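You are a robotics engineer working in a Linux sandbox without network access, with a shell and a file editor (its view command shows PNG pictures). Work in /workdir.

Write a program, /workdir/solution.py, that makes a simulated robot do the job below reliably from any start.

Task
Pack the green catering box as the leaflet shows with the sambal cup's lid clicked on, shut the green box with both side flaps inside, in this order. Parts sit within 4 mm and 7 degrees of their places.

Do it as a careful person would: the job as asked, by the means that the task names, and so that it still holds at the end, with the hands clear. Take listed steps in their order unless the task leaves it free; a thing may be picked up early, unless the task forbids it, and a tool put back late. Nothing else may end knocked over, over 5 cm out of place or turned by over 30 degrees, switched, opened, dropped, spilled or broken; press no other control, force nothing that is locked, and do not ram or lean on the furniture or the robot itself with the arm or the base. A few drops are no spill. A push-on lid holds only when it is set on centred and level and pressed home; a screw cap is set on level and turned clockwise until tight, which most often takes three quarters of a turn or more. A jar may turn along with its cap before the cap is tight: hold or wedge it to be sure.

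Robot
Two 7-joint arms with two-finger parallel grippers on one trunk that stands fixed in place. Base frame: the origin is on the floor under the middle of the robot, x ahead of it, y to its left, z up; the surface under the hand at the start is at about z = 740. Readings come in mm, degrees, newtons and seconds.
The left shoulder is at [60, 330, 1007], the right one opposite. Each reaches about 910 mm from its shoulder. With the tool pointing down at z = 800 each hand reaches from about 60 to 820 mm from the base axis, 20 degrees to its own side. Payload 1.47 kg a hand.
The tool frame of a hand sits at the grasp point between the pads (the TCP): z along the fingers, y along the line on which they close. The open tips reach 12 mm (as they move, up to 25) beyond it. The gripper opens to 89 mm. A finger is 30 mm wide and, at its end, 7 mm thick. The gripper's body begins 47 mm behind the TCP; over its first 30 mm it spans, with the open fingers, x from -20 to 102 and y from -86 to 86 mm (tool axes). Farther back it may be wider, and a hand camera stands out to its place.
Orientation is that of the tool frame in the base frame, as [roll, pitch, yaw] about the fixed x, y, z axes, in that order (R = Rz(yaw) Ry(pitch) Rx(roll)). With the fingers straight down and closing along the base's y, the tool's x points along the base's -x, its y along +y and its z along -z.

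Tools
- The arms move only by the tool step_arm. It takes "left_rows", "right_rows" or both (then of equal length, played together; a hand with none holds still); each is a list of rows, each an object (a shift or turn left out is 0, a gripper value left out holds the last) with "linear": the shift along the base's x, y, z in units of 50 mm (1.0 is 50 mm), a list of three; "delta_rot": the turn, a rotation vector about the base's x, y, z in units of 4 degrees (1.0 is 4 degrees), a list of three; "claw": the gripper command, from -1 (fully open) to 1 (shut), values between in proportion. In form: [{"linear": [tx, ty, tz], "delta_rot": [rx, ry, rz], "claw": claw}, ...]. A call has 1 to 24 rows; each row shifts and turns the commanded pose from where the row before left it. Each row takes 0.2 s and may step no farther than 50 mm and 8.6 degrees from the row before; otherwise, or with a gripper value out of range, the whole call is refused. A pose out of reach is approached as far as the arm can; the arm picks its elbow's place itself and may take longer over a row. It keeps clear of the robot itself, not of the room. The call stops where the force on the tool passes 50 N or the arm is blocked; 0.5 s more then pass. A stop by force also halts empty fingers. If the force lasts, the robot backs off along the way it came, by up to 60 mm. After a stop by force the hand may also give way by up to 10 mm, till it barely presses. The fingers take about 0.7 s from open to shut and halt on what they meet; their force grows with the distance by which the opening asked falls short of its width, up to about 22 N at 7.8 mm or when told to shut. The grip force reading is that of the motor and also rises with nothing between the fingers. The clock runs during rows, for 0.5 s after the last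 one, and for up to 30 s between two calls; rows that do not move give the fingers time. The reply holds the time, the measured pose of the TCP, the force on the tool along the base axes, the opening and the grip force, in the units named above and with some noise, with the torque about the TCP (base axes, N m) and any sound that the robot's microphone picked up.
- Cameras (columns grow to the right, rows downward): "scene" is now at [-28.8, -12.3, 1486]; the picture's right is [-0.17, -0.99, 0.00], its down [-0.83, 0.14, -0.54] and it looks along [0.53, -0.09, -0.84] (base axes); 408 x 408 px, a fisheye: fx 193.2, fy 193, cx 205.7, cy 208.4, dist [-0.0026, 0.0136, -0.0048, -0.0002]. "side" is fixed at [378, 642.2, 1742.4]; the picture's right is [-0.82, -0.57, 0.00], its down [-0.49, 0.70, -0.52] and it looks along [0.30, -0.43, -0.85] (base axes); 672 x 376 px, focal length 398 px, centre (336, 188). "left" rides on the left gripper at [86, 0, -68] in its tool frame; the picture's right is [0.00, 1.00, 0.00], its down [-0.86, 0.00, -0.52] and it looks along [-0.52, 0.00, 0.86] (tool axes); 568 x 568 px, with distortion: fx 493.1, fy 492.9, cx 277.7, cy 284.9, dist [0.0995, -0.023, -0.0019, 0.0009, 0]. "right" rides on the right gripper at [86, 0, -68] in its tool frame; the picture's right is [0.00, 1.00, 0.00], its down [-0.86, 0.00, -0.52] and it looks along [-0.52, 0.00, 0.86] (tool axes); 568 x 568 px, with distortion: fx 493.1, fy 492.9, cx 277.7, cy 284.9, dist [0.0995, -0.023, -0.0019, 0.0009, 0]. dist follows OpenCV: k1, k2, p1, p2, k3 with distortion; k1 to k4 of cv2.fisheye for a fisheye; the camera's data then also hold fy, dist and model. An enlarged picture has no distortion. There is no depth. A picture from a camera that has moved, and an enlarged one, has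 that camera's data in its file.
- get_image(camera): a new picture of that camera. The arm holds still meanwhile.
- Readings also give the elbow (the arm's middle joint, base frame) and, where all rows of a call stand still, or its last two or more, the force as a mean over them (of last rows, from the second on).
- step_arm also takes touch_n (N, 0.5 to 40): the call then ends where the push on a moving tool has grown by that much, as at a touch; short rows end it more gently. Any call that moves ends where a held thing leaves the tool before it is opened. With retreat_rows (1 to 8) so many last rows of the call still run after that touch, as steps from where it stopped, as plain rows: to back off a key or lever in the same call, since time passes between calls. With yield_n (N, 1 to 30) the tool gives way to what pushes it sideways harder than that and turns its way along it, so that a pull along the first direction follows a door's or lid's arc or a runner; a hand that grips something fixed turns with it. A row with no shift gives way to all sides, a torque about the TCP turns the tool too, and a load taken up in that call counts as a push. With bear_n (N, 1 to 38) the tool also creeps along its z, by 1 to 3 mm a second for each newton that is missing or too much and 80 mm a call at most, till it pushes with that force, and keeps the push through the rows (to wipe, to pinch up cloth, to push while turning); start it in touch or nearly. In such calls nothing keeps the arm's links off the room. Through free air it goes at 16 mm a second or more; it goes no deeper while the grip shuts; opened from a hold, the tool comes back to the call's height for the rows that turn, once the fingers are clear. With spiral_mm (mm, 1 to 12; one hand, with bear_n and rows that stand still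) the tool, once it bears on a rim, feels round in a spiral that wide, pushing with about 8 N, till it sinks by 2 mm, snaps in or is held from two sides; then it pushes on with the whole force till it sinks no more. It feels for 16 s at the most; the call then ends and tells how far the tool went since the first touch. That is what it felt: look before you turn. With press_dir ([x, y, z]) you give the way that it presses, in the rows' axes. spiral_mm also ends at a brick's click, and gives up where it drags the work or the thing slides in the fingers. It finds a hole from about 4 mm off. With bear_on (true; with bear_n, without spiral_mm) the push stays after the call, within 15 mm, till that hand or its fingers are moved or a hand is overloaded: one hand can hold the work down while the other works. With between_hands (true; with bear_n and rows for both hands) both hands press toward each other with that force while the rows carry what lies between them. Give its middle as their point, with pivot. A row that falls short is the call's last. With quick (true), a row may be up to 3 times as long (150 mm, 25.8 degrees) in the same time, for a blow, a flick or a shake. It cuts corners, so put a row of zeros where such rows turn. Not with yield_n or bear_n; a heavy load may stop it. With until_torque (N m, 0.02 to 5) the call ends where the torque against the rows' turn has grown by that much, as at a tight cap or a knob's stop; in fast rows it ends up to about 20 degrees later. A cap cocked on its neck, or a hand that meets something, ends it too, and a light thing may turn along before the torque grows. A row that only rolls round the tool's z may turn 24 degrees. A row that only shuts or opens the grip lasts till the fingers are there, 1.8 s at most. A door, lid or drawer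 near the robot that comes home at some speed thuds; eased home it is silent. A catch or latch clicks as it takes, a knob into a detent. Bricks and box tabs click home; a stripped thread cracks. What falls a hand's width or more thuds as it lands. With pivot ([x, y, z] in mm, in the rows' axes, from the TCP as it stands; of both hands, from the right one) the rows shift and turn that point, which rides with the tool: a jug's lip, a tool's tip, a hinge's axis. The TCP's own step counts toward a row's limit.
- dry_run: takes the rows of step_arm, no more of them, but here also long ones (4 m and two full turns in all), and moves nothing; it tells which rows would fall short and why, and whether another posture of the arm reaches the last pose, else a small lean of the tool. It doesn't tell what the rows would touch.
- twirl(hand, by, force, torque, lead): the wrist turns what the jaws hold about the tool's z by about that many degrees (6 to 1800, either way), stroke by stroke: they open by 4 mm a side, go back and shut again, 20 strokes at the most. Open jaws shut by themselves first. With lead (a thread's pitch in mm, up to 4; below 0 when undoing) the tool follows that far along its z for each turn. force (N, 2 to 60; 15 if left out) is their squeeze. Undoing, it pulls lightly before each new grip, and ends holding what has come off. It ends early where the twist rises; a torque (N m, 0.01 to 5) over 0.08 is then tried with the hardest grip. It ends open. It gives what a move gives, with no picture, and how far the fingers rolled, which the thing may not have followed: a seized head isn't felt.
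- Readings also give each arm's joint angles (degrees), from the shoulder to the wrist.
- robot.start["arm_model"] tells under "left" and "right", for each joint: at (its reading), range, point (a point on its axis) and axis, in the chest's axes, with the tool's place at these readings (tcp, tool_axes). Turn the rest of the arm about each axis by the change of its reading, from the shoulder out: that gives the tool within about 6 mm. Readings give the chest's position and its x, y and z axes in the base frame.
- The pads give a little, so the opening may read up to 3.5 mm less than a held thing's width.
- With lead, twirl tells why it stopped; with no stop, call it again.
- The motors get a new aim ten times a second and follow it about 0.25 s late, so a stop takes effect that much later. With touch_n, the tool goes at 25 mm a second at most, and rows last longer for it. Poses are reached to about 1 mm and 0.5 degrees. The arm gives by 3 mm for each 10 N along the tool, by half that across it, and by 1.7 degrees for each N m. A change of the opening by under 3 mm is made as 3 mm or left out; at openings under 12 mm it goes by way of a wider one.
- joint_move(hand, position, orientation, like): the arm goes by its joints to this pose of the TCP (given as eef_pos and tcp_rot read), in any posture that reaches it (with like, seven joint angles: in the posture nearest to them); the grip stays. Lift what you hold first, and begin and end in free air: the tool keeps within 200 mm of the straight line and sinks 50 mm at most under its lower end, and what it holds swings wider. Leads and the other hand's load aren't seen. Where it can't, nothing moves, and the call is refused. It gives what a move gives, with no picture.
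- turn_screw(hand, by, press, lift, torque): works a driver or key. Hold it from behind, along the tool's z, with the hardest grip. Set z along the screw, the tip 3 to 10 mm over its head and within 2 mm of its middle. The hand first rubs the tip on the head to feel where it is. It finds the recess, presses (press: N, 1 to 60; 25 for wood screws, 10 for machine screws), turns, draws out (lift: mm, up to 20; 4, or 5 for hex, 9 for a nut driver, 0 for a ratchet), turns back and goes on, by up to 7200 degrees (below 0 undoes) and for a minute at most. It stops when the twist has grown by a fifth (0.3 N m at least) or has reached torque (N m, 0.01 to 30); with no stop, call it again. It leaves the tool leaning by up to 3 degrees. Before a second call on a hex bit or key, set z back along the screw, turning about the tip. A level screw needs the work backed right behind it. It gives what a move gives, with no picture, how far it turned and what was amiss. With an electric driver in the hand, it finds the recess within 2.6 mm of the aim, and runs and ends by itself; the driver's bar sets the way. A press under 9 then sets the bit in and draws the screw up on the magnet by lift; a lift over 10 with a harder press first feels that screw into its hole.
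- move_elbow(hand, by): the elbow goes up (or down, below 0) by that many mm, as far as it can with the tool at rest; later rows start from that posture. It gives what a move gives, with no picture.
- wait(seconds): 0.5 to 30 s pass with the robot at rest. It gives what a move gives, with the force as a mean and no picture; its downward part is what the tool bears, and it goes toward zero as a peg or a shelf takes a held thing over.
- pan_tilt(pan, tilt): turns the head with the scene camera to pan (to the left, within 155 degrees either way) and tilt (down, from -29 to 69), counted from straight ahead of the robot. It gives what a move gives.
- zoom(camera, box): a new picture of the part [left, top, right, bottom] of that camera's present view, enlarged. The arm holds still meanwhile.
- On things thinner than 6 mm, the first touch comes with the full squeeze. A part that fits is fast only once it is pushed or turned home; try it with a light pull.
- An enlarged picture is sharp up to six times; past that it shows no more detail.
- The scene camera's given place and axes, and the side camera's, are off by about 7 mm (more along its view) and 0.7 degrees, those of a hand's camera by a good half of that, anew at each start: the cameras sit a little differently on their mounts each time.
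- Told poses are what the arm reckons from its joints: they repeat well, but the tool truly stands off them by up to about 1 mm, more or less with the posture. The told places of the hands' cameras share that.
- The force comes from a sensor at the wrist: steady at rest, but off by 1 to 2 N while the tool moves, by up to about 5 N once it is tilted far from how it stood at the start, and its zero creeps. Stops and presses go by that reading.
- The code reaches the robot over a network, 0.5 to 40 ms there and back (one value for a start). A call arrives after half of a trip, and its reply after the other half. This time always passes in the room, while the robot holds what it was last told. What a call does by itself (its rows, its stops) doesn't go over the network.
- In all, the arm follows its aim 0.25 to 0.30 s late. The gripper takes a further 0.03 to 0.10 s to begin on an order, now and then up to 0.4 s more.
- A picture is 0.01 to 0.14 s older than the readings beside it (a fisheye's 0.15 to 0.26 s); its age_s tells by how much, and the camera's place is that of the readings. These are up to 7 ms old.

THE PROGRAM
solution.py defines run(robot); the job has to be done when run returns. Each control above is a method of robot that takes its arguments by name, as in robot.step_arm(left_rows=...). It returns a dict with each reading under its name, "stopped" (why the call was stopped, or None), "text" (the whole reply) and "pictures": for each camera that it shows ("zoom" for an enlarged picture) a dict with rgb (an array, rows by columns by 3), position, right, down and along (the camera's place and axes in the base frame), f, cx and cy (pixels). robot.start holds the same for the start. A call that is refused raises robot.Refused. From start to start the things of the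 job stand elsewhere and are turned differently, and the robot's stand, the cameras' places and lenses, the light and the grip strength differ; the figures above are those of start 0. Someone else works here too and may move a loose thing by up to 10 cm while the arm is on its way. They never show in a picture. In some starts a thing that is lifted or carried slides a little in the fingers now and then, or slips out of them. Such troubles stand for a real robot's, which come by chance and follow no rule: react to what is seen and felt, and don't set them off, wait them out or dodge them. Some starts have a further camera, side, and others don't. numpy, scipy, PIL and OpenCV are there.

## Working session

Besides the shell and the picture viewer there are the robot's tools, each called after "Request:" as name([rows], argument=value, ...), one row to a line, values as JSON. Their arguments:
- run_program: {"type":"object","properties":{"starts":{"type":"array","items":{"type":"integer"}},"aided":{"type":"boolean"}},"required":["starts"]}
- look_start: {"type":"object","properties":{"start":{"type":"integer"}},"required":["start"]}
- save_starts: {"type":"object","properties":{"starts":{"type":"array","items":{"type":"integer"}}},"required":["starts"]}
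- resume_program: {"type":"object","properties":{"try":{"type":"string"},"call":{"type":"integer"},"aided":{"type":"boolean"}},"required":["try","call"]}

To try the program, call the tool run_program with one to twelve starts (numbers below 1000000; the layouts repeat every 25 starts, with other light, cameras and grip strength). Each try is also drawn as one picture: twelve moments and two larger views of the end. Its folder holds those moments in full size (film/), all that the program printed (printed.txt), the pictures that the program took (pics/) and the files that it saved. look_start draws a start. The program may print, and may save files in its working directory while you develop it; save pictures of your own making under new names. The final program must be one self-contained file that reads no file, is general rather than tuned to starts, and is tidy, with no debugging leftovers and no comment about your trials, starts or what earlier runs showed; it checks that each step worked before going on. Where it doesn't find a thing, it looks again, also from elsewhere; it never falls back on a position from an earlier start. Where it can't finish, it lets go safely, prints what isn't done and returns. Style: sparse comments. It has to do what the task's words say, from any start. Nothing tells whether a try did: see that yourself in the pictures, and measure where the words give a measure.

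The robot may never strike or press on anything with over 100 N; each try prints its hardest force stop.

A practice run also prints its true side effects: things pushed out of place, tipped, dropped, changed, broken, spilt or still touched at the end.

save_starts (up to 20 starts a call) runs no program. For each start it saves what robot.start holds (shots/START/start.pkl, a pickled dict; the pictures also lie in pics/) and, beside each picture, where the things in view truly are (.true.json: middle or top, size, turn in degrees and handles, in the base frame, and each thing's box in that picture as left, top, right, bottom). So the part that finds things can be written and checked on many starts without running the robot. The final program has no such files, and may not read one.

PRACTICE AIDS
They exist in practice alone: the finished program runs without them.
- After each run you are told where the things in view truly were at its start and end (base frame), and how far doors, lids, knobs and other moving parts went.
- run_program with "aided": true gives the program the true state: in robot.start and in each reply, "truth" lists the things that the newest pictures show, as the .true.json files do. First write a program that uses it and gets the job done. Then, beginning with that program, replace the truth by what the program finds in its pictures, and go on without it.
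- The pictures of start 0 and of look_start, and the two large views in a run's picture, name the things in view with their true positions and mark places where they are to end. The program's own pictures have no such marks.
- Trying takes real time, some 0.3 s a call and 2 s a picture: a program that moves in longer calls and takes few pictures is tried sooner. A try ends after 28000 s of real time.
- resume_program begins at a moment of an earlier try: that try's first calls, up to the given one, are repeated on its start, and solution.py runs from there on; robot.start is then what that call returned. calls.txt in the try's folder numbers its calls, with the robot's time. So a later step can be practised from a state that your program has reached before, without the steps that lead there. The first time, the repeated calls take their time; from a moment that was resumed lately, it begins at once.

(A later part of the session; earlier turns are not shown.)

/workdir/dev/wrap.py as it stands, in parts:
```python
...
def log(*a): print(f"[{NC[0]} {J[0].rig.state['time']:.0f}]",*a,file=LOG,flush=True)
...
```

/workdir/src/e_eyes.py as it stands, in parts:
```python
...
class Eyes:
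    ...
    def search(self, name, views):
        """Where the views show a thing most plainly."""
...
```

Request:
run_program(starts=[0,1,2,3,4,5,7,8,9,10], aided=true)

```text
start 0: the program ran to its end; ended at 622 s after 446 calls; force stops 0; side effects: meal cucumber is still touched; meal carton is still touched; picture: runs/024_start0/film.png
truly, at the start (base frame, mm): green catering box middle [452.0, 110.0, 769.0], turned -27.0 degrees; divided liner middle [453.0, 334.0, 753.0], turned 92.0 degrees; paper rice parcel middle [698.0, 314.0, 764.0], turned -96.0 degrees; baby cucumber middle [607.0, -250.0, 756.0], turned -17.0 degrees; fried drumstick middle [686.0, 204.0, 760.0], turned -88.0 degrees; sambal cup middle [609.0, -98.0, 755.0], turned -180.0 degrees; fried tofu middle [599.0, -314.0, 758.0], turned -102.0 degrees; fried tempeh middle [591.0, -377.0, 760.0], turned -93.0 degrees; sambal cup lid middle [810.0, 30.0, 745.0], turned 100.0 degrees; lid side flap middle [381.0, 241.0, 856.0], turned to -0.0 degrees (shut 101.0, open 0.0); box lid middle [491.0, 186.0, 865.0], turned to -8.1 degrees (shut 97.0, open 0.0); lid side flap middle [600.0, 128.0, 856.0], turned to -0.0 degrees (shut 101.0, open 0.0); shallow steel dish middle [691.0, 249.0, 746.0], turned -96.0 degrees
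truly, at the end (base frame, mm): green catering box middle [370.0, 1.0, 769.0], turned -90.0 degrees; divided liner middle [369.0, 0.0, 754.0], turned -90.0 degrees; paper rice parcel middle [387.0, 56.0, 763.0], turned 90.0 degrees; baby cucumber middle [327.0, 59.0, 787.0], turned 89.0 degrees; fried drumstick middle [405.0, -29.0, 760.0], turned -91.0 degrees; sambal cup middle [343.0, 3.0, 758.0], turned -55.0 degrees; fried tofu middle [343.0, -41.0, 758.0], turned -88.0 degrees; fried tempeh middle [345.0, -71.0, 759.0], turned -91.0 degrees; sambal cup lid middle [343.0, 3.0, 772.0], turned 152.0 degrees; lid side flap middle [457.0, 124.0, 856.0], turned to -0.0 degrees (shut 101.0, open 0.0); box lid middle [459.0, 1.0, 864.0], turned to -9.9 degrees (shut 97.0, open 0.0); lid side flap middle [456.0, -122.0, 856.0], turned to -0.0 degrees (shut 101.0, open 0.0); shallow steel dish middle [691.0, 249.0, 746.0], turned -96.0 degrees
truly, parts that move: lid side flap turns from 101 (shut) to 0 (open) degrees: -0 at the start, -0 to -0 on the way, -0 at the end; box lid turns from 97 (shut) to 0 (open) degrees: -8.1 at the start, -9.9 to -8.1 on the way, -9.9 at the end; lid side flap turns from 101 (shut) to 0 (open) degrees: -0 at the start, -0 to -0 on the way, -0 at the end; lid side flap turns from 101 (shut) to 0 (open) degrees: -0 at the start, -0 to -0 on the way, -0 at the end; lid side flap turns from 101 (shut) to 0 (open) degrees: -0 at the start, -0 to -0 on the way, -0 at the end; lid side flap turns from 101 (shut) to 0 (open) degrees: -0 at the start, -0 to -0 on the way, -0 at the end; lid side flap turns from 101 (shut) to 0 (open) degrees: -0 at the start, -0 to -0 on the way, -0 at the end; lid side flap turns from 101 (shut) to 0 (open)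 degrees: -0 at the start, -0 to -0 on the way, -0 at the end
Trying again: stopped in row 3 (right hand): the force on the tool changed by as much as was asked; the commanded pose now lies on the row's line, as far along as the tool got
Trying again: stopped in row 2 (right hand): the force on the tool changed by as much as was asked; the commanded pose now lies on the row's line, as far along as the tool got
Trying again: stopped in row 2 (right hand): the force on the tool changed by as much as was asked; the commanded pose now lies on the row's line, as far along as the tool got
Trying again: stopped in row 3 (right hand): the force on the tool changed by as much as was asked; the commanded pose now lies on the row's line, as far along as the tool got
Not done: stopped in row 3 (right hand): the force on the tool changed by as much as was asked; the commanded pose now lies on the row's line, as far along as the tool got
t=622 cpu=62 line[ 1.  -1.  -0.5]0 drum[-0.9  1.5 -0.5]-1 rice[ 0.8 -0.7 -1.5]0 cup[-2.4 -2.5 -1.5] cap[-2.4 -2.5 -0.5] tofu[-0.4 -2.  -1. ]2 temp[-0.8  0.  -1.5]-1 cucu[-2.4 -2.2 30. ]-1

start 1: the program ran to its end; ended at 515 s after 356 calls; force stops 0; side effects: none; picture: runs/024_start1/film.png
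truly, at the start (base frame, mm): green catering box middle [616.0, 5.0, 769.0], turned 97.0 degrees; divided liner middle [415.0, 288.0, 753.0], turned -171.0 degrees; paper rice parcel middle [703.0, 417.0, 764.0], turned -83.0 degrees; baby cucumber middle [684.0, -200.0, 756.0], turned -32.0 degrees; fried drumstick middle [717.0, 308.0, 760.0], turned -75.0 degrees; sambal cup middle [772.0, 139.0, 755.0], turned 128.0 degrees; fried tofu middle [659.0, -260.0, 758.0], turned -117.0 degrees; fried tempeh middle [635.0, -319.0, 760.0], turned -108.0 degrees; sambal cup lid middle [509.0, -171.0, 745.0], turned -100.0 degrees; lid side flap middle [548.0, -128.0, 856.0], turned to -0.0 degrees (shut 101.0, open 0.0); box lid middle [530.0, -7.0, 865.0], turned to -8.1 degrees (shut 97.0, open 0.0); lid side flap middle [516.0, 116.0, 856.0], turned to -0.0 degrees (shut 101.0, open 0.0); shallow steel dish middle [659.0, -260.0, 746.0], turned -112.0 degrees; shallow steel dish middle [711.0, 353.0, 746.0], turned -83.0 degrees
truly, at the end (base frame, mm): green catering box middle [460.0, 35.0, 769.0], turned -89.0 degrees; divided liner middle [459.0, 34.0, 754.0], turned -89.0 degrees; paper rice parcel middle [476.0, 89.0, 763.0], turned 91.0 degrees; baby cucumber middle [419.0, 92.0, 756.0], turned -88.0 degrees; fried drumstick middle [494.0, 5.0, 760.0], turned -88.0 degrees; sambal cup middle [435.0, 38.0, 758.0], turned 34.0 degrees; fried tofu middle [431.0, -10.0, 758.0], turned -88.0 degrees; fried tempeh middle [434.0, -38.0, 759.0], turned -85.0 degrees; sambal cup lid middle [435.0, 38.0, 772.0], turned -10.0 degrees; lid side flap middle [467.0, 134.0, 775.0], turned to 96.9 degrees (shut 101.0, open 0.0)
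truly, parts that move: lid side flap turns from 101 (shut) to 0 (open) degrees: -0 at the start, -0 to -0 on the way, -0 at the end; box lid turns from 97 (shut) to 0 (open) degrees: -8.1 at the start, -15.9 to 98 on the way, 98 at the end; lid side flap turns from 101 (shut) to 0 (open) degrees: -0 at the start, -0 to -0 on the way, -0 at the end; lid side flap turns from 101 (shut) to 0 (open) degrees: -0 at the start, -0 to -0 on the way, -0 at the end; lid side flap turns from 101 (shut) to 0 (open) degrees: -0 at the start, -0 to -0 on the way, -0 at the end; lid side flap turns from 101 (shut) to 0 (open) degrees: -0 at the start, -0 to -0 on the way, -0 at the end; lid side flap turns from 101 (shut) to 0 (open) degrees: -0 at the start, -0 to -0 on the way, -0 at the end; lid side flap turns from 101 (shut) to 0 (open) degrees: -0 at the start, -0 to -0 on the way, -0 at the end
Trying again: the cucumber slipped out of the fingers
t=515 cpu=49 line[ 1.  -1.  -0.5]0 drum[-0.3 -0.  -0.5]1 rice[ 2.1 -0.8 -1.5]0 cup[-3.8 -0.4 -1.5] cap[-3.8 -0.4 -0.5] tofu[ 2.1 -4.8 -1. ]1 temp[-0.3 -2.3 -1.5]4 cucu[-2.1  0.8 -1. ]1

start 2: the program ran to its end; ended at 312 s after 194 calls; force stops 0; side effects: none; picture: runs/024_start2/film.png
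truly, at the start (base frame, mm): green catering box middle [413.0, 93.0, 769.0], turned 41.0 degrees; divided liner middle [543.0, 384.0, 753.0], turned -62.0 degrees; paper rice parcel middle [736.0, 353.0, 764.0], turned -91.0 degrees; baby cucumber middle [648.0, -221.0, 756.0], turned -17.0 degrees; fried drumstick middle [735.0, 243.0, 760.0], turned -83.0 degrees; sambal cup middle [537.0, -82.0, 755.0], turned 150.0 degrees; fried tofu middle [640.0, -285.0, 758.0], turned -102.0 degrees; fried tempeh middle [633.0, -348.0, 760.0], turned -93.0 degrees; sambal cup lid middle [636.0, 93.0, 745.0], turned -65.0 degrees; lid side flap middle [451.0, 237.0, 856.0], turned to -0.0 degrees (shut 101.0, open 0.0); box lid middle [357.0, 158.0, 865.0], turned to -8.1 degrees (shut 97.0, open 0.0); lid side flap middle [265.0, 77.0, 856.0], turned to -0.0 degrees (shut 101.0, open 0.0); shallow steel dish middle [735.0, 288.0, 746.0], turned -91.0 degrees
truly, at the end (base frame, mm): green catering box middle [370.0, 0.0, 769.0], turned -90.0 degrees; divided liner middle [370.0, -1.0, 754.0], turned -89.0 degrees; paper rice parcel middle [387.0, 58.0, 763.0], turned 91.0 degrees; baby cucumber middle [648.0, -221.0, 756.0], turned -17.0 degrees; fried drumstick middle [408.0, -30.0, 760.0], turned -84.0 degrees; sambal cup middle [499.0, -157.0, 755.0], turned 133.0 degrees; fried tofu middle [640.0, -285.0, 758.0], turned -102.0 degrees; fried tempeh middle [633.0, -348.0, 760.0], turned -93.0 degrees; sambal cup lid middle [636.0, 93.0, 745.0], turned -65.0 degrees; lid side flap middle [456.0, -122.0, 856.0], turned to -0.0 degrees (shut 101.0, open 0.0); box lid middle [458.0, 0.0, 864.0], turned to -9.5 degrees (shut 97.0, open 0.0); shallow steel dish middle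 [640.0, -285.0, 746.0], turned -97.0 degrees; lid side flap middle [456.0, 123.0, 856.0], turned to -0.0 degrees (shut 101.0, open 0.0)
truly, parts that move: lid side flap turns from 101 (shut) to 0 (open) degrees: -0 at the start, -0 to -0 on the way, -0 at the end; box lid turns from 97 (shut) to 0 (open) degrees: -8.1 at the start, -9.5 to -8.1 on the way, -9.5 at the end; lid side flap turns from 101 (shut) to 0 (open) degrees: -0 at the start, -0 to -0 on the way, -0 at the end; lid side flap turns from 101 (shut) to 0 (open) degrees: -0 at the start, -0 to -0 on the way, -0 at the end; lid side flap turns from 101 (shut) to 0 (open) degrees: -0 at the start, -0 to -0 on the way, -0 at the end; lid side flap turns from 101 (shut) to 0 (open) degrees: -0 at the start, -0 to -0 on the way, -0 at the end; lid side flap turns from 101 (shut) to 0 (open) degrees: -0 at the start, -0 to -0 on the way, -0 at the end; lid side flap turns from 101 (shut) to 0 (open) degrees: -0 at the start, -0 to -0 on the way, -0 at the end
Trying again: the cup is not between the fingers
Trying again: the right hand has no free way
Trying again: the right hand has no free way
Trying again: the right hand has no free way
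Not done: the right hand has no free way
t=312 cpu=77 line[ 1.   0.  -0.5]1 drum[-0.9  4.5 -0.5]6 rice[-2.2 -0.7 -1.5]1 cup[156.6 153.5  -4.5] cap[-93.4 290.5 -27.5] tofu[242.6 295.   -1. ]-12 temp[275.2 288.   -0.5]-3 cucu[276.6 318.8  -1. ]73

start 3: the program ran to its end; ended at 455 s after 316 calls; force stops 0; side effects: none; picture: runs/024_start3/film.png
truly, at the start (base frame, mm): green catering box middle [506.0, 7.0, 769.0], turned 111.0 degrees; divided liner middle [439.0, 311.0, 753.0], turned 115.0 degrees; paper rice parcel middle [726.0, 358.0, 764.0], turned -106.0 degrees; baby cucumber middle [679.0, -246.0, 756.0], turned 12.0 degrees; fried drumstick middle [696.0, 252.0, 760.0], turned -98.0 degrees; sambal cup middle [438.0, -223.0, 755.0], turned -96.0 degrees; fried tofu middle [703.0, -306.0, 758.0], turned -73.0 degrees; fried tempeh middle [727.0, -364.0, 760.0], turned -64.0 degrees; sambal cup lid middle [505.0, -176.0, 745.0], turned -8.0 degrees; box lid middle [426.0, -24.0, 865.0], turned to -8.1 degrees (shut 97.0, open 0.0); lid side flap middle [472.0, -138.0, 856.0], turned to -0.0 degrees (shut 101.0, open 0.0); lid side flap middle [384.0, 92.0, 856.0], turned to -0.0 degrees (shut 101.0, open 0.0)
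truly, at the end (base frame, mm): green catering box middle [461.0, -1.0, 769.0], turned -74.0 degrees; divided liner middle [460.0, -1.0, 754.0], turned -74.0 degrees; paper rice parcel middle [463.0, 55.0, 763.0], turned -74.0 degrees; baby cucumber middle [709.0, -324.0, 756.0], turned 7.0 degrees; fried drumstick middle [502.0, -20.0, 760.0], turned -70.0 degrees; sambal cup middle [437.0, -6.0, 758.0], turned 35.0 degrees; fried tofu middle [445.0, -52.0, 758.0], turned -73.0 degrees; fried tempeh middle [455.0, -79.0, 759.0], turned -76.0 degrees; sambal cup lid middle [436.0, -6.0, 773.0], turned 97.0 degrees; lid side flap middle [500.0, -92.0, 827.0], turned to 97.8 degrees (shut 101.0, open 0.0); box lid middle [482.0, 5.0, 848.0], turned to 49.4 degrees (shut 97.0, open 0.0); lid side flap middle [446.0, 97.0, 827.0], turned to 98.3 degrees (shut 101.0, open 0.0); shallow steel dish middle [703.0, -306.0, 746.0], turned -68.0 degrees
truly, parts that move: box lid turns from 97 (shut) to 0 (open) degrees: -8.1 at the start, -9.9 to 49.5 on the way, 49.4 at the end; lid side flap turns from 101 (shut) to 0 (open) degrees: -0 at the start, -0 to -0 on the way, -0 at the end; lid side flap turns from 101 (shut) to 0 (open) degrees: -0 at the start, -0 to -0 on the way, -0 at the end; lid side flap turns from 101 (shut) to 0 (open) degrees: -0 at the start, -0 to -0 on the way, -0 at the end; lid side flap turns from 101 (shut) to 0 (open) degrees: -0 at the start, -0 to -0 on the way, -0 at the end; lid side flap turns from 101 (shut) to 0 (open) degrees: -0 at the start, -0 to -0 on the way, -0 at the end; lid side flap turns from 101 (shut) to 0 (open) degrees: -0 at the start, -0 to -0 on the way, -0 at the end; lid side flap turns from 101 (shut) to 0 (open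) degrees: -0 at the start, -0 to -0 on the way, -0 at the end
Not done: the right hand has no free way
t=455 cpu=37 line[-0.3 -1.  -0.5]0 drum[-1.3  0.7 -0.5]4 rice[ 2.5 -0.3 -1.5]0 cup[-2.2  0.1 -1.5] cap[-2.5 -0.9  0.5] tofu[ 2.2 -4.4 -1. ]1 temp[ 0.5 -2.3 -1.5]-2 cucu[434.4 190.2  -1. ]81

start 4: the program ran to its end; ended at 501 s after 349 calls; force stops 0; side effects: none; picture: runs/024_start4/film.png
truly, at the start (base frame, mm): green catering box middle [490.0, -71.0, 769.0], turned -44.0 degrees; divided liner middle [809.0, -7.0, 753.0], turned 105.0 degrees; paper rice parcel middle [576.0, 343.0, 764.0], turned -66.0 degrees; baby cucumber middle [775.0, -210.0, 756.0], turned -15.0 degrees; fried drumstick middle [620.0, 242.0, 760.0], turned -58.0 degrees; sambal cup middle [660.0, 23.0, 755.0], turned -137.0 degrees; fried tofu middle [770.0, -274.0, 758.0], turned -100.0 degrees; fried tempeh middle [764.0, -337.0, 760.0], turned -91.0 degrees; sambal cup lid middle [648.0, -335.0, 745.0], turned -144.0 degrees; lid side flap middle [461.0, 76.0, 856.0], turned to -0.0 degrees (shut 101.0, open 0.0); box lid middle [550.0, -9.0, 865.0], turned to -8.1 degrees (shut 97.0, open 0.0); lid side flap middle [637.0, -96.0, 856.0], turned to -0.0 degrees (shut 101.0, open 0.0)
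truly, at the end (base frame, mm): green catering box middle [367.0, 1.0, 769.0], turned -91.0 degrees; divided liner middle [367.0, 1.0, 754.0], turned -90.0 degrees; paper rice parcel middle [385.0, 56.0, 763.0], turned 91.0 degrees; baby cucumber middle [322.0, 56.0, 756.0], turned 94.0 degrees; fried drumstick middle [402.0, -30.0, 760.0], turned -88.0 degrees; sambal cup middle [340.0, 5.0, 758.0], turned 113.0 degrees; fried tofu middle [340.0, -39.0, 758.0], turned -88.0 degrees; fried tempeh middle [340.0, -70.0, 759.0], turned -90.0 degrees; sambal cup lid middle [339.0, 9.0, 776.0], turned -21.0 degrees; lid side flap middle [379.0, -100.0, 829.0], turned to 90.8 degrees (shut 101.0, open 0.0); box lid middle [390.0, 1.0, 850.0], turned to 47.2 degrees (shut 97.0, open 0.0); lid side flap middle [381.0, 102.0, 829.0], turned to 90.8 degrees (shut 101.0, open 0.0)
truly, parts that move: lid side flap turns from 101 (shut) to 0 (open) degrees: -0 at the start, -0 to -0 on the way, -0 at the end; box lid turns from 97 (shut) to 0 (open) degrees: -8.1 at the start, -10.3 to 48.1 on the way, 47.2 at the end; lid side flap turns from 101 (shut) to 0 (open) degrees: -0 at the start, -0 to -0 on the way, -0 at the end; lid side flap turns from 101 (shut) to 0 (open) degrees: -0 at the start, -0 to -0 on the way, -0 at the end; lid side flap turns from 101 (shut) to 0 (open) degrees: -0 at the start, -0 to -0 on the way, -0 at the end; lid side flap turns from 101 (shut) to 0 (open) degrees: -0 at the start, -0 to -0 on the way, -0 at the end; lid side flap turns from 101 (shut) to 0 (open) degrees: -0 at the start, -0 to -0 on the way, -0 at the end; lid side flap turns from 101 (shut) to 0 (open) degrees: -0 at the start, -0 to -0 on the way, -0 at the end
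Not done: the right hand has no free way
t=501 cpu=69 line[ 0.   0.  -0.5]1 drum[-0.5  2.  -0.5]3 rice[ 0.5 -0.7 -1.5]2 cup[-3.9 -2.6 -1.5] cap[-7.9 -3.6  3.5] tofu[-1.9 -1.3 -1. ]3 temp[-1.3 -0.8 -1.5]1 cucu[ 1.4 -5.2 -1. ]5

start 5: the program ran to its end; ended at 582 s after 326 calls; force stops 0; side effects: none; picture: runs/024_start5/film.png
truly, at the start (base frame, mm): green catering box middle [720.0, 20.0, 769.0], turned 70.0 degrees; divided liner middle [444.0, 131.0, 753.0], turned -143.0 degrees; paper rice parcel middle [728.0, 373.0, 764.0], turned -89.0 degrees; baby cucumber middle [706.0, -190.0, 756.0], turned -10.0 degrees; fried drumstick middle [731.0, 263.0, 760.0], turned -81.0 degrees; sambal cup middle [645.0, -469.0, 755.0], turned -64.0 degrees; fried tofu middle [706.0, -255.0, 758.0], turned -95.0 degrees; fried tempeh middle [706.0, -318.0, 760.0], turned -86.0 degrees; sambal cup lid middle [470.0, -226.0, 745.0], turned -62.0 degrees; lid side flap middle [599.0, -67.0, 856.0], turned to -0.0 degrees (shut 101.0, open 0.0); box lid middle [639.0, 49.0, 865.0], turned to -8.1 degrees (shut 97.0, open 0.0); lid side flap middle [683.0, 164.0, 856.0], turned to -0.0 degrees (shut 101.0, open 0.0); shallow steel dish middle [706.0, -255.0, 746.0], turned -90.0 degrees
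truly, at the end (base frame, mm): green catering box middle [369.0, -108.0, 769.0], turned -120.0 degrees; divided liner middle [368.0, -110.0, 754.0], turned -120.0 degrees; paper rice parcel middle [412.0, -69.0, 763.0], turned 60.0 degrees; baby cucumber middle [361.0, -42.0, 756.0], turned 60.0 degrees; fried drumstick middle [384.0, -155.0, 760.0], turned -119.0 degrees; sambal cup middle [347.0, -97.0, 758.0], turned 53.0 degrees; fried tofu middle [326.0, -134.0, 758.0], turned 63.0 degrees; fried tempeh middle [311.0, -164.0, 759.0], turned -122.0 degrees; sambal cup lid middle [470.0, -226.0, 745.0], turned -62.0 degrees; lid side flap middle [329.0, -202.0, 827.0], turned to 91.1 degrees (shut 101.0, open 0.0); box lid middle [388.0, -119.0, 848.0], turned to 49.3 degrees (shut 97.0, open 0.0); lid side flap middle [429.0, -26.0, 827.0], turned to 91.1 degrees (shut 101.0, open 0.0)
truly, parts that move: lid side flap turns from 101 (shut) to 0 (open) degrees: -0 at the start, -0 to -0 on the way, -0 at the end; box lid turns from 97 (shut) to 0 (open) degrees: -8.1 at the start, -9.9 to 49.3 on the way, 49.3 at the end; lid side flap turns from 101 (shut) to 0 (open) degrees: -0 at the start, -0 to -0 on the way, -0 at the end; lid side flap turns from 101 (shut) to 0 (open) degrees: -0 at the start, -0 to -0 on the way, -0 at the end; lid side flap turns from 101 (shut) to 0 (open) degrees: -0 at the start, -0 to -0 on the way, -0 at the end; lid side flap turns from 101 (shut) to 0 (open) degrees: -0 at the start, -0 to -0 on the way, -0 at the end; lid side flap turns from 101 (shut) to 0 (open) degrees: -0 at the start, -0 to -0 on the way, -0 at the end; lid side flap turns from 101 (shut) to 0 (open) degrees: -0 at the start, -0 to -0 on the way, -0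 at the end
Trying again: the cup is not where it was
Trying again: the right hand has no free way
Trying again: stopped in row 7 (right hand): the arm was blocked (forearm on something outside); the commanded pose is now the measured one
Trying again: stopped in row 7 (right hand): the arm was blocked (forearm on something outside); the commanded pose is now the measured one
Trying again: stopped in row 6 (right hand): the arm was blocked (forearm on something outside); the commanded pose is now the measured one
SKIP cap stopped in row 6 (right hand): the arm was blocked (forearm on something outside); the commanded pose is now the measured one
Not done: the right hand has no free way
t=582 cpu=198 line[ 2.2  0.1 -0.5]0 drum[ 2.3  3.  -0.5]1 rice[ 0.5  0.  -1.5]0 cup[ 1.1 -0.1 -1.5] cap[ 51.3 171.  -27.5] tofu[ 1.6  0.8 -1. ]3 temp[ 4.7  2.8 -1.5]-2 cucu[ 2.4  0.9 -1. ]0

start 7: the program ran to its end; ended at 478 s after 346 calls; force stops 0; side effects: none; picture: runs/024_start7/film.png
truly, at the start (base frame, mm): green catering box middle [572.0, 22.0, 769.0], turned -91.0 degrees; divided liner middle [423.0, 340.0, 753.0], turned -163.0 degrees; paper rice parcel middle [718.0, 375.0, 764.0], turned -89.0 degrees; baby cucumber middle [787.0, -109.0, 756.0], turned -25.0 degrees; fried drumstick middle [719.0, 265.0, 760.0], turned -81.0 degrees; sambal cup middle [488.0, -226.0, 755.0], turned -159.0 degrees; fried tofu middle [771.0, -172.0, 758.0], turned -110.0 degrees; fried tempeh middle [754.0, -233.0, 760.0], turned -101.0 degrees; sambal cup lid middle [581.0, -344.0, 745.0], turned 122.0 degrees; lid side flap middle [654.0, -103.0, 856.0], turned to -0.0 degrees (shut 101.0, open 0.0); lid side flap middle [658.0, 143.0, 856.0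], turned to -0.0 degrees (shut 101.0, open 0.0); box lid middle [658.0, 20.0, 865.0], turned to -8.1 degrees (shut 97.0, open 0.0); shallow steel dish middle [771.0, -172.0, 746.0], turned -105.0 degrees; shallow steel dish middle [719.0, 310.0, 746.0], turned -89.0 degrees
truly, at the end (base frame, mm): green catering box middle [433.0, 32.0, 769.0], turned -89.0 degrees; divided liner middle [431.0, 29.0, 754.0], turned -89.0 degrees; paper rice parcel middle [449.0, 87.0, 763.0], turned 92.0 degrees; baby cucumber middle [387.0, 82.0, 756.0], turned 87.0 degrees; fried drumstick middle [468.0, 0.0, 760.0], turned -86.0 degrees; sambal cup middle [409.0, 33.0, 758.0], turned -41.0 degrees; fried tofu middle [405.0, -14.0, 758.0], turned -86.0 degrees; fried tempeh middle [407.0, -43.0, 759.0], turned -90.0 degrees; sambal cup lid middle [409.0, 33.0, 772.0], turned -116.0 degrees; lid side flap middle [448.0, -69.0, 829.0], turned to 90.9 degrees (shut 101.0, open 0.0); box lid middle [456.0, 33.0, 849.0], turned to 47.9 degrees (shut 97.0, open 0.0); lid side flap middle [444.0, 134.0, 829.0], turned to 90.9 degrees (shut 101.0, open 0.0); shallow steel dish middle [771.0, -172.0, 746.0], turned -105.0 degrees
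truly, parts that move: lid side flap turns from 101 (shut) to 0 (open) degrees: -0 at the start, -0 to -0 on the way, -0 at the end; lid side flap turns from 101 (shut) to 0 (open) degrees: -0 at the start, -0 to -0 on the way, -0 at the end; box lid turns from 97 (shut) to 0 (open) degrees: -8.1 at the start, -10.3 to 47.9 on the way, 47.9 at the end; lid side flap turns from 101 (shut) to 0 (open) degrees: -0 at the start, -0 to -0 on the way, -0 at the end; lid side flap turns from 101 (shut) to 0 (open) degrees: -0 at the start, -0 to -0 on the way, -0 at the end; lid side flap turns from 101 (shut) to 0 (open) degrees: -0 at the start, -0 to -0 on the way, -0 at the end; lid side flap turns from 101 (shut) to 0 (open) degrees: -0 at the start, -0 to -0 on the way, -0 at the end; lid side flap turns from 101 (shut) to 0 (open) degrees: -0 at the start, -0 to -0 on the way, -0 at the end
Trying again: the tempeh slipped out of the fingers
Not done: the right hand has no free way
t=478 cpu=33 line[ 3.  -2.1 -0.5]0 drum[ 1.7  0.9 -0.5]3 rice[ 1.1 -0.7 -1.5]1 cup[-1.8  0.5 -1.5] cap[-1.8  0.5 -0.5] tofu[ 3.1 -3.8 -1. ]3 temp[ 1.7 -2.3 -1.5]-1 cucu[ 4.8 -4.3 -1. ]-4

start 8: the program ran to its end; ended at 264 s after 156 calls; force stops 0; side effects: meal cup is still touched; picture: runs/024_start8/film.png
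truly, at the start (base frame, mm): green catering box middle [566.0, -8.0, 769.0], turned 174.0 degrees; divided liner middle [543.0, 246.0, 753.0], turned 154.0 degrees; paper rice parcel middle [749.0, 313.0, 764.0], turned -92.0 degrees; baby cucumber middle [772.0, -201.0, 756.0], turned -5.0 degrees; fried drumstick middle [745.0, 203.0, 760.0], turned -84.0 degrees; sambal cup middle [546.0, -393.0, 755.0], turned -9.0 degrees; fried tofu middle [777.0, -266.0, 758.0], turned -90.0 degrees; fried tempeh middle [782.0, -329.0, 760.0], turned -81.0 degrees; sambal cup lid middle [843.0, -90.0, 745.0], turned 128.0 degrees; lid side flap middle [435.0, -79.0, 856.0], turned to -0.0 degrees (shut 101.0, open 0.0); box lid middle [557.0, -94.0, 865.0], turned to -8.1 degrees (shut 97.0, open 0.0)
truly, at the end (base frame, mm): green catering box middle [434.0, -70.0, 769.0], turned -90.0 degrees; divided liner middle [433.0, -70.0, 754.0], turned -90.0 degrees; paper rice parcel middle [450.0, -17.0, 763.0], turned -89.0 degrees; baby cucumber middle [772.0, -201.0, 756.0], turned -5.0 degrees; fried drumstick middle [469.0, -101.0, 760.0], turned -85.0 degrees; sambal cup middle [547.0, -394.0, 833.0], turned -9.0 degrees; fried tofu middle [777.0, -266.0, 758.0], turned -90.0 degrees; fried tempeh middle [782.0, -329.0, 760.0], turned -81.0 degrees; sambal cup lid middle [843.0, -90.0, 745.0], turned 128.0 degrees; lid side flap middle [520.0, -192.0, 856.0], turned to -0.0 degrees (shut 101.0, open 0.0); shallow steel dish middle [777.0, -266.0, 746.0], turned -85.0 degrees; box lid middle [522.0, -69.0, 864.0], turned to -9.6 degrees (shut 97.0, open 0.0); lid side flap middle [520.0, 53.0, 856.0], turned to -0.0 degrees (shut 101.0, open 0.0); sweet soy bottle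 middle [971.0, -450.0, 829.0], turned -90.0 degrees
truly, parts that move: lid side flap turns from 101 (shut) to 0 (open) degrees: -0 at the start, -0 to -0 on the way, -0 at the end; box lid turns from 97 (shut) to 0 (open) degrees: -8.1 at the start, -9.6 to -8.1 on the way, -9.6 at the end; lid side flap turns from 101 (shut) to 0 (open) degrees: -0 at the start, -0 to -0 on the way, -0 at the end; lid side flap turns from 101 (shut) to 0 (open) degrees: -0 at the start, -0 to -0 on the way, -0 at the end; lid side flap turns from 101 (shut) to 0 (open) degrees: -0 at the start, -0 to -0 on the way, -0 at the end; lid side flap turns from 101 (shut) to 0 (open) degrees: -0 at the start, -0 to -0 on the way, -0 at the end; lid side flap turns from 101 (shut) to 0 (open) degrees: -0 at the start, -0 to -0 on the way, -0 at the end; lid side flap turns from 101 (shut) to 0 (open) degrees: -0 at the start, -0 to -0 on the way, -0 at the end
Trying again: the right hand has no free way
Trying again: the right hand has no free way
Trying again: the right hand has no free way
Trying again: the right hand has no free way
Not done: the right hand has no free way
t=264 cpu=57 line[ 0.  -1.  -0.5]0 drum[ 0.1  1.5 -0.5]5 rice[ 2.8 -1.7 -1.5]1 cup[323.6 137.5  73.5] cap[ 19.6 433.5 -27.5] tofu[153.6 368.   -1. ]-0 temp[186.2 373.   -0.5]9 cucu[186.6 378.8  -1. ]85

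start 9: the program ran to its end; ended at 478 s after 342 calls; force stops 0; side effects: none; picture: runs/024_start9/film.png
truly, at the start (base frame, mm): green catering box middle [513.0, -25.0, 769.0], turned 26.0 degrees; divided liner middle [457.0, 224.0, 753.0], turned -152.0 degrees; paper rice parcel middle [727.0, 370.0, 764.0], turned -88.0 degrees; baby cucumber middle [654.0, -207.0, 756.0], turned -13.0 degrees; fried drumstick middle [731.0, 260.0, 760.0], turned -80.0 degrees; sambal cup middle [769.0, -41.0, 755.0], turned 76.0 degrees; fried tofu middle [651.0, -272.0, 758.0], turned -98.0 degrees; fried tempeh middle [648.0, -335.0, 760.0], turned -89.0 degrees; sambal cup lid middle [471.0, -265.0, 745.0], turned 83.0 degrees; box lid middle [475.0, 53.0, 865.0], turned to -8.1 degrees (shut 97.0, open 0.0); lid side flap middle [366.0, -2.0, 856.0], turned to -0.0 degrees (shut 101.0, open 0.0); lid side flap middle [587.0, 104.0, 856.0], turned to -0.0 degrees (shut 101.0, open 0.0)
truly, at the end (base frame, mm): green catering box middle [433.0, -36.0, 769.0], turned -89.0 degrees; divided liner middle [431.0, -38.0, 754.0], turned -90.0 degrees; paper rice parcel middle [448.0, 20.0, 763.0], turned 90.0 degrees; baby cucumber middle [390.0, 17.0, 756.0], turned 89.0 degrees; fried drumstick middle [467.0, -67.0, 760.0], turned -86.0 degrees; sambal cup middle [406.0, -34.0, 758.0], turned -5.0 degrees; fried tofu middle [753.0, -356.0, 752.0], turned -10.0 degrees; fried tempeh middle [405.0, -109.0, 759.0], turned -90.0 degrees; sambal cup lid middle [406.0, -34.0, 772.0], turned 173.0 degrees; lid side flap middle [446.0, -137.0, 828.0], turned to 91.0 degrees (shut 101.0, open 0.0); box lid middle [455.0, -36.0, 849.0],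 turned to 48.6 degrees (shut 97.0, open 0.0); lid side flap middle [444.0, 65.0, 828.0], turned to 91.0 degrees (shut 101.0, open 0.0); shallow steel dish middle [651.0, -272.0, 746.0], turned -92.0 degrees
truly, parts that move: box lid turns from 97 (shut) to 0 (open) degrees: -8.1 at the start, -9.5 to 48.6 on the way, 48.6 at the end; lid side flap turns from 101 (shut) to 0 (open) degrees: -0 at the start, -0 to -0 on the way, -0 at the end; lid side flap turns from 101 (shut) to 0 (open) degrees: -0 at the start, -0 to -0 on the way, -0 at the end; lid side flap turns from 101 (shut) to 0 (open) degrees: -0 at the start, -0 to -0 on the way, -0 at the end; lid side flap turns from 101 (shut) to 0 (open) degrees: -0 at the start, -0 to -0 on the way, -0 at the end; lid side flap turns from 101 (shut) to 0 (open) degrees: -0 at the start, -0 to -0 on the way, -0 at the end; lid side flap turns from 101 (shut) to 0 (open) degrees: -0 at the start, -0 to -0 on the way, -0 at the end; lid side flap turns from 101 (shut) to 0 (open) degrees: -0 at the start, -0 to -0 on the way, -0 at the end
Trying again: the tofu slipped out of the fingers
Not done: the right hand has no free way
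t=478 cpu=37 line[ 2.  -2.  -0.5]-1 drum[ 0.7 -0.  -0.5]3 rice[ 0.1 -1.7 -1.5]-1 cup[-2.9 -2.5 -1.5] cap[-2.9 -2.5 -0.5] tofu[283.1 339.4  -7. ]79 temp[-0.3 -4.3 -1.5]-1 cucu[ 1.9 -1.3 -1. ]-2

start 10: the program ran to its end; ended at 425 s after 318 calls; force stops 1, the hardest at 50 N; side effects: none; picture: runs/024_start10/film.png
truly, at the start (base frame, mm): green catering box middle [661.0, -78.0, 769.0], turned 95.0 degrees; divided liner middle [422.0, -104.0, 753.0], turned 33.0 degrees; paper rice parcel middle [618.0, 313.0, 764.0], turned -62.0 degrees; baby cucumber middle [694.0, -317.0, 756.0], turned 9.0 degrees; fried drumstick middle [669.0, 216.0, 760.0], turned -54.0 degrees; sambal cup middle [500.0, -404.0, 755.0], turned -94.0 degrees; fried tofu middle [715.0, -379.0, 758.0], turned -76.0 degrees; fried tempeh middle [735.0, -438.0, 760.0], turned -67.0 degrees; sambal cup lid middle [522.0, -243.0, 745.0], turned -11.0 degrees; lid side flap middle [567.0, 37.0, 856.0], turned to -0.0 degrees (shut 101.0, open 0.0); box lid middle [575.0, -85.0, 865.0], turned to -8.1 degrees (shut 97.0, open 0.0); shallow steel dish middle [648.0, 256.0, 746.0], turned -62.0 degrees
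truly, at the end (base frame, mm): green catering box middle [404.0, 139.0, 769.0], turned -76.0 degrees; divided liner middle [407.0, 138.0, 754.0], turned -77.0 degrees; paper rice parcel middle [413.0, 199.0, 763.0], turned 103.0 degrees; baby cucumber middle [355.0, 180.0, 756.0], turned 105.0 degrees; fried drumstick middle [448.0, 117.0, 760.0], turned -74.0 degrees; sambal cup middle [385.0, 136.0, 758.0], turned 71.0 degrees; fried tofu middle [388.0, 91.0, 758.0], turned -76.0 degrees; fried tempeh middle [397.0, 61.0, 759.0], turned -76.0 degrees; sambal cup lid middle [385.0, 136.0, 773.0], turned 30.0 degrees; lid side flap middle [439.0, 46.0, 827.0], turned to 97.5 degrees (shut 101.0, open 0.0); lid side flap middle [393.0, 237.0, 827.0], turned to 98.4 degrees (shut 101.0, open 0.0); box lid middle [425.0, 144.0, 847.0], turned to 50.2 degrees (shut 97.0, open 0.0); shallow steel dish middle [648.0, 256.0, 746.0], turned -62.0 degrees
truly, parts that move: lid side flap turns from 101 (shut) to 0 (open) degrees: -0 at the start, -0 to -0 on the way, -0 at the end; box lid turns from 97 (shut) to 0 (open) degrees: -8.1 at the start, -11.1 to 50.2 on the way, 50.2 at the end; lid side flap turns from 101 (shut) to 0 (open) degrees: -0 at the start, -0 to -0 on the way, -0 at the end; lid side flap turns from 101 (shut) to 0 (open) degrees: -0 at the start, -0 to -0 on the way, -0 at the end; lid side flap turns from 101 (shut) to 0 (open) degrees: -0 at the start, -0 to -0 on the way, -0 at the end; lid side flap turns from 101 (shut) to 0 (open) degrees: -0 at the start, -0 to -0 on the way, -0 at the end; lid side flap turns from 101 (shut) to 0 (open) degrees: -0 at the start, -0 to -0 on the way, -0 at the end; lid side flap turns from 101 (shut) to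 0 (open) degrees: -0 at the start, -0 to -0 on the way, -0 at the end
Not done: the left hand has no free way
t=425 cpu=31 line[ 1.7  2.7 -0.5]-1 drum[ 1.1  3.9 -0.5]2 rice[-0.2  5.5 -1.5]-1 cup[-2.1  5.3 -1.5] cap[-2.1  5.3  0.5] tofu[ 0.3 -2.1 -1. ]0 temp[ 1.2 -0.7 -1.5]0 cucu[ 4.   3.2 -1. ]1
```

```bash
cd /workdir; for s in 0 1 2 3 4 5 7 8 9 10; do echo == $s; grep -E "STOP|TROUBLE|SLIP|press" runs/024_start$s/log.txt | grep -v "TROUBLE in pack" | sed 's/; the commanded pose.*got//; s/; the commanded pose is now the measured one//; s/the force on the tool changed by as much as was asked/touch/; s/stopped in //; s/.name.: .[a-z ]*., //; s/.size.: [^]]*], //' | cut -c1-250 | awk '{k=$0; sub(/^\[[0-9 ]*\]/,"",k); if(!s[k]++) print}' | head -14; done
```

```text
== 0
[197 285]   press 25 [  0.9  -2.2 -16.3] [-1.3  2.4 17.6] 44.3 snap
[289 406] STOP step_arm row 3 (right hand): touch l[-5,-18,-1,103,13,96,86] r[34,15,22,128,-9,39,-28]
[289 406] TROUBLE in put row 3 (right hand): touch
[330 457] STOP step_arm row 2 (right hand): touch l[-5,-18,-1,103,13,96,86] r[34,15,21,128,-8,40,-28]
[330 457] TROUBLE in put row 2 (right hand): touch
[371 509] STOP step_arm row 2 (right hand): touch l[-5,-18,-1,103,13,96,86] r[33,15,22,127,-9,40,-28]
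[407 565] STOP step_arm row 3 (right hand): touch l[-5,-18,-1,103,13,96,86] r[33,22,27,116,-19,56,-18]
[446 622] STOP step_arm row 3 (right hand): touch l[-5,-18,-1,103,13,96,86] r[33,22,27,116,-19,57,-19]
== 1
[34 65] STOP step_arm row 4 (left hand): touch l[23,39,31,94,-29,64,-114] r[-6,-18,0,103,13,96,86]
[192 275]   press 25 [  1.7   3.6 -17.4] [-6.7 -4.4 24.6] 44.4 snap
[274 376] STOP step_arm row 10 (right hand): the held thing left the tool l[-6,-18,0,103,13,96,86] r[13,9,8,128,-2,44,17]
[277 378]   SLIP cucumber ['pack', 'put'] from [ 684.4 -203.3  744.9] at [ 495.5 -167.2  812.1] lies {'centre': [541.0, -151.0, 753.0], 'yaw': 3.0, 'tilt': 74, 'foot_top_z': [736.0, 770.0]} box [462.5  34. ]
[277 378] TROUBLE in put the cucumber slipped out of the fingers
[349 502]   press 4 [ 0.6  0.3 -7.2] [-1.7 -0.7  4.1] 0.0 None
== 2
[160 236] TROUBLE in take the cup is not between the fingers
[170 252] TROUBLE in take the right hand has no free way
== 3
[197 288]   press 25 [  1.5   2.5 -16.7] [-5.5 -4.4 25.7] 45.1 None
[282 398] STOP step_arm row 4 (right hand): touch l[-6,-18,0,103,13,96,85] r[20,22,25,124,2,31,-64]
[316 455] TROUBLE in shut the right hand has no free way
== 4
[220 308]   press 25 [  2.4   3.  -18.7] [-2.2 -3.4 19.9] 44.4 None
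[252 345] STOP step_arm row 3 (right hand): touch l[-6,-18,0,103,13,96,86] r[23,3,24,148,-27,22,72]
[349 501] TROUBLE in shut the right hand has no free way
== 5
[191 266] TROUBLE in take the right hand has no free way
[197 311] STOP step_arm row 7 (right hand): the arm was blocked (forearm on something outside) l[-5,-18,0,102,13,96,86] r[31,-50,-42,166,9,24,-59]
[197 311] TEXT step_arm hardest press of base, trunk or arm so far: 39 N
[197 311] TROUBLE in take row 7 (right hand): the arm was blocked (forearm on something outside)
[202 349] STOP step_arm row 7 (right hand): the arm was blocked (forearm on something outside) l[-5,-18,0,102,13,96,86] r[31,-50,-42,166,9,24,-60]
[207 386] STOP step_arm row 6 (right hand): the arm was blocked (forearm on something outside) l[-5,-18,0,102,13,96,86] r[31,-49,-42,166,10,24,-60]
[207 386] TROUBLE in take row 6 (right hand): the arm was blocked (forearm on something outside)
[212 424] STOP step_arm row 6 (right hand): the arm was blocked (forearm on something outside) l[-5,-18,0,102,13,96,86] r[31,-50,-42,166,10,23,-60]
[291 527] STOP step_arm row 4 (right hand): touch l[-5,-18,0,102,13,96,86] r[24,8,19,140,-5,32,-12]
[326 582] TROUBLE in shut the right hand has no free way
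== 7
[198 273]   press 25 [  1.3   3.3 -20.5] [-3.8 -0.3 18.9] 44.4 snap
[256 350] STOP step_arm row 14 (right hand): the held thing left the tool l[-6,-18,0,103,13,96,85] r[20,-6,6,143,1,42,32]
[259 352]   SLIP tempeh ['pack', 'put'] from [ 756.  -233.1  742.2] at [ 408.  -157.6  812. ] lies {'centre': [455.0, -165.0, 756.0], 'yaw': -97.0, 'tilt': 0, 'foot_top_z': [740.0, 772.0]} box [434.6  32.8]
[259 352] TROUBLE in put the tempeh slipped out of the fingers
[346 478] TROUBLE in shut the right hand has no free way
== 8
[155 233] TROUBLE in put the right hand has no free way
== 9
[195 285]   press 25 [  2.7   2.3 -16.4] [-6.2 -4.6 26.2] 44.8 snap
[218 310] STOP step_arm row 1 (right hand): the held thing left the tool l[-6,-18,0,103,13,96,86] r[6,36,0,96,0,48,13]
[221 312]   SLIP tofu ['pack', 'take'] from [ 652.3 -272.4  745.1] at [ 652.5 -272.4  758.4] lies {'centre': [651.0, -272.0, 771.0], 'yaw': -96.0, 'tilt': 0, 'foot_top_z': [757.0, 786.0]} box [434.6 -34.8]
[221 312] TROUBLE in take the tofu slipped out of the fingers
[308 424] STOP step_arm row 3 (right hand): touch l[-6,-18,0,103,13,96,86] r[29,19,18,125,-9,38,-37]
[342 478] TROUBLE in shut the right hand has no free way
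== 10
[108 157] STOP step_arm row 1 (left hand): the force on the tool passed its limit at 50 N (the readings are from after the stop) l[129,-36,-99,143,-81,47,14] r[-6,-18,0,102,13,96,85]
[197 269]   press 25 [ 1.8  3.5 -6.3] [-3.5 -5.  25. ] 44.9 None
[318 425] TROUBLE in shut the left hand has no free way
```

```bash
cd /workdir; cat > dev/l1.py <<'E'
import sys,re,glob,numpy as np,pickle
run=sys.argv[1]
rows={}
for f in sorted(glob.glob(f'/workdir/runs/{run}_start*/log.txt')):
    s=f.split('start')[1].split('/')[0]; b=None
    for l in open(f):
        m=re.search(r'(BEFORE|AFTER|RESULT) (\w+)\[([^\]]*)\](-?\d+)?( tilt (\d+))?',l)
        if not m: continue
        v=[float(x) for x in m[3].split()]+[float(m[4] or 0),float(m[6] or 0)]
        if m[1]=='BEFORE': b=v
        elif m[1]=='AFTER': a=v
        elif b and abs(v[0])<20 and abs(v[1])<20: rows.setdefault(m[2],[]).append(f"{s}:({b[0]:.0f},{b[1]:.0f},{b[2]:.0f},{b[3]:.0f}d,t{b[4]:.0f})>({a[0]:.0f},{a[1]:.0f},{a[3]:.0f}d,t{a[4]:.0f})>({v[0]:.0f},{v[1]:.0f})"); b=None
for k,v in rows.items(): print(k,' '.join(v).replace('-0,','0,').replace('-0)','0)'))
E
python3 dev/l1.py 024
```

```text
line 0:(0,0,0,0d,t0)>(0,0,0d,t0)>(0,0) 1:(1,0,0,0d,t0)>(1,0,0d,t0)>(1,0) 10:(1,0,0,0d,t0)>(1,1,0d,t0)>(1,1) 2:(1,0,0,1d,t0)>(1,0,1d,t0)>(1,0) 3:(0,0,0,0d,t0)>(0,0,0d,t0)>(0,0) 4:(1,1,0,0d,t1)>(1,1,0d,t0)>(1,1) 5:(3,2,0,0d,t0)>(3,2,0d,t0)>(3,2) 7:(0,2,0,0d,t0)>(0,2,0d,t0)>(0,2) 8:(0,1,0,0d,t0)>(0,1,0d,t0)>(0,1) 9:(0,1,0,0d,t0)>(0,1,0d,t0)>(0,1)
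drum 0:(0,-2,12,0d,t0)>(-1,0,-1d,t0)>(-1,0) 1:(1,0,12,1d,t0)>(0,2,1d,t0)>(0,2) 10:(1,1,14,0d,t0)>(0,5,4d,t0)>(0,5) 2:(1,0,12,3d,t3)>(-1,4,6d,t0)>(-1,4) 3:(0,0,14,0d,t0)>(-1,4,4d,t0)>(-1,4) 4:(2,0,14,1d,t1)>(0,4,2d,t0)>(0,4) 5:(2,1,14,1d,t0)>(3,4,1d,t0)>(3,4) 7:(-1,2,12,0d,t0)>(-4,4,2d,t0)>(-4,4) 8:(1,0,12,1d,t0)>(0,2,5d,t0)>(0,2) 9:(1,0,12,0d,t1)>(-1,4,3d,t0)>(-1,4)
rice 0:(0,-2,6,0d,t0)>(0,-2,0d,t0)>(0,-2) 1:(1,-2,6,0d,t0)>(3,-2,0d,t0)>(3,-2) 10:(2,2,6,0d,t0)>(0,1,0d,t0)>(0,1) 2:(0,-2,8,1d,t0)>(-2,-1,1d,t0)>(-2,-1) 3:(0,-2,8,1d,t0)>(3,-2,1d,t0)>(2,-2) 4:(0,-1,8,1d,t0)>(0,-1,1d,t0)>(0,-1) 5:(2,-1,8,0d,t1)>(1,-1,0d,t0)>(1,-1) 7:(0,0,6,0d,t0)>(-1,0,0d,t0)>(-1,0) 8:(0,-1,8,-0d,t0)>(3,-2,1d,t0)>(3,-2) 9:(0,-2,6,0d,t0)>(0,-2,0d,t0)>(0,-2)
cup 0:(-3,-4,0,0d,t1)>(-3,-4,0d,t0)>(-3,-4) 1:(0,-2,0,0d,t1)>(-1,0,0d,t0)>(-1,0) 10:(2,3,0,0d,t1)>(2,3,0d,t0)>(2,3) 3:(1,0,0,0d,t0)>(1,0,0d,t0)>(1,0) 4:(1,0,0,0d,t0)>(1,0,0d,t0)>(1,0) 5:(1,1,6,0d,t1)>(1,1,0d,t0)>(1,1) 7:(0,2,0,0d,t0)>(0,-2,0d,t0)>(0,-2) 9:(1,0,0,0d,t0)>(1,0,0d,t0)>(1,0)
cap 0:(0,-2,0,0d,t0)>(0,-2,0d,t0)>(-1,-2) 1:(-3,4,0,0d,t0)>(-3,4,0d,t0)>(-2,2) 10:(-2,8,4,0d,t4)>(-2,8,0d,t11)>(-1,5) 3:(1,3,2,0d,t11)>(1,3,0d,t10)>(0,0) 4:(-5,0,2,0d,t15)>(-4,1,0d,t13)>(-4,-1) 7:(-1,2,0,0d,t0)>(-2,2,0d,t0)>(0,2) 9:(-1,2,0,0d,t0)>(-1,2,0d,t0)>(0,0)
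tofu 0:(0,-2,9,2d,t0)>(1,-3,2d,t0)>(1,-3) 1:(3,-1,8,1d,t1)>(3,-1,1d,t0)>(3,-1) 10:(1,2,9,1d,t0)>(2,0,2d,t0)>(2,0) 3:(1,-3,8,1d,t0)>(2,-2,1d,t0)>(2,-2) 4:(-4,1,13,1d,t4)>(-2,1,2d,t0)>(-2,1) 5:(2,1,9,2d,t0)>(2,2,3d,t0)>(2,2) 7:(4,-2,7,2d,t2)>(4,-2,3d,t0)>(4,-2)
temp 0:(-1,0,8,-1d,t0)>(-1,0,-1d,t0)>(-1,0) 1:(0,-1,8,-0d,t3)>(1,2,5d,t0)>(1,2) 10:(2,2,10,0d,t0)>(2,4,1d,t0)>(2,4) 3:(-2,-2,10,-1d,t0)>(1,-1,-3d,t0)>(1,-1) 4:(-2,0,12,1d,t0)>(-2,1,1d,t0)>(-2,1) 5:(6,3,10,-1d,t0)>(5,2,-3d,t0)>(4,2) 7:(1,-1,10,-0d,t0)>(2,-1,-1d,t0)>(2,-1) 9:(-1,-2,8,-0d,t0)>(-1,-1,-1d,t0)>(-1,-1)
cucu 1:(0,1,11,-1d,t78)>(-2,3,0d,t96)>(-2,3) 10:(3,2,12,0d,t0)>(5,3,2d,t0)>(5,3) 4:(-2,0,14,0d,t0)>(0,-4,4d,t0)>(0,-3) 5:(1,3,16,0d,t0)>(1,3,-1d,t0)>(1,3) 7:(4,0,14,0d,t0)>(6,-3,-3d,t0)>(5,-2) 9:(1,0,17,0d,t0)>(3,1,-1d,t0)>(1,2)
```

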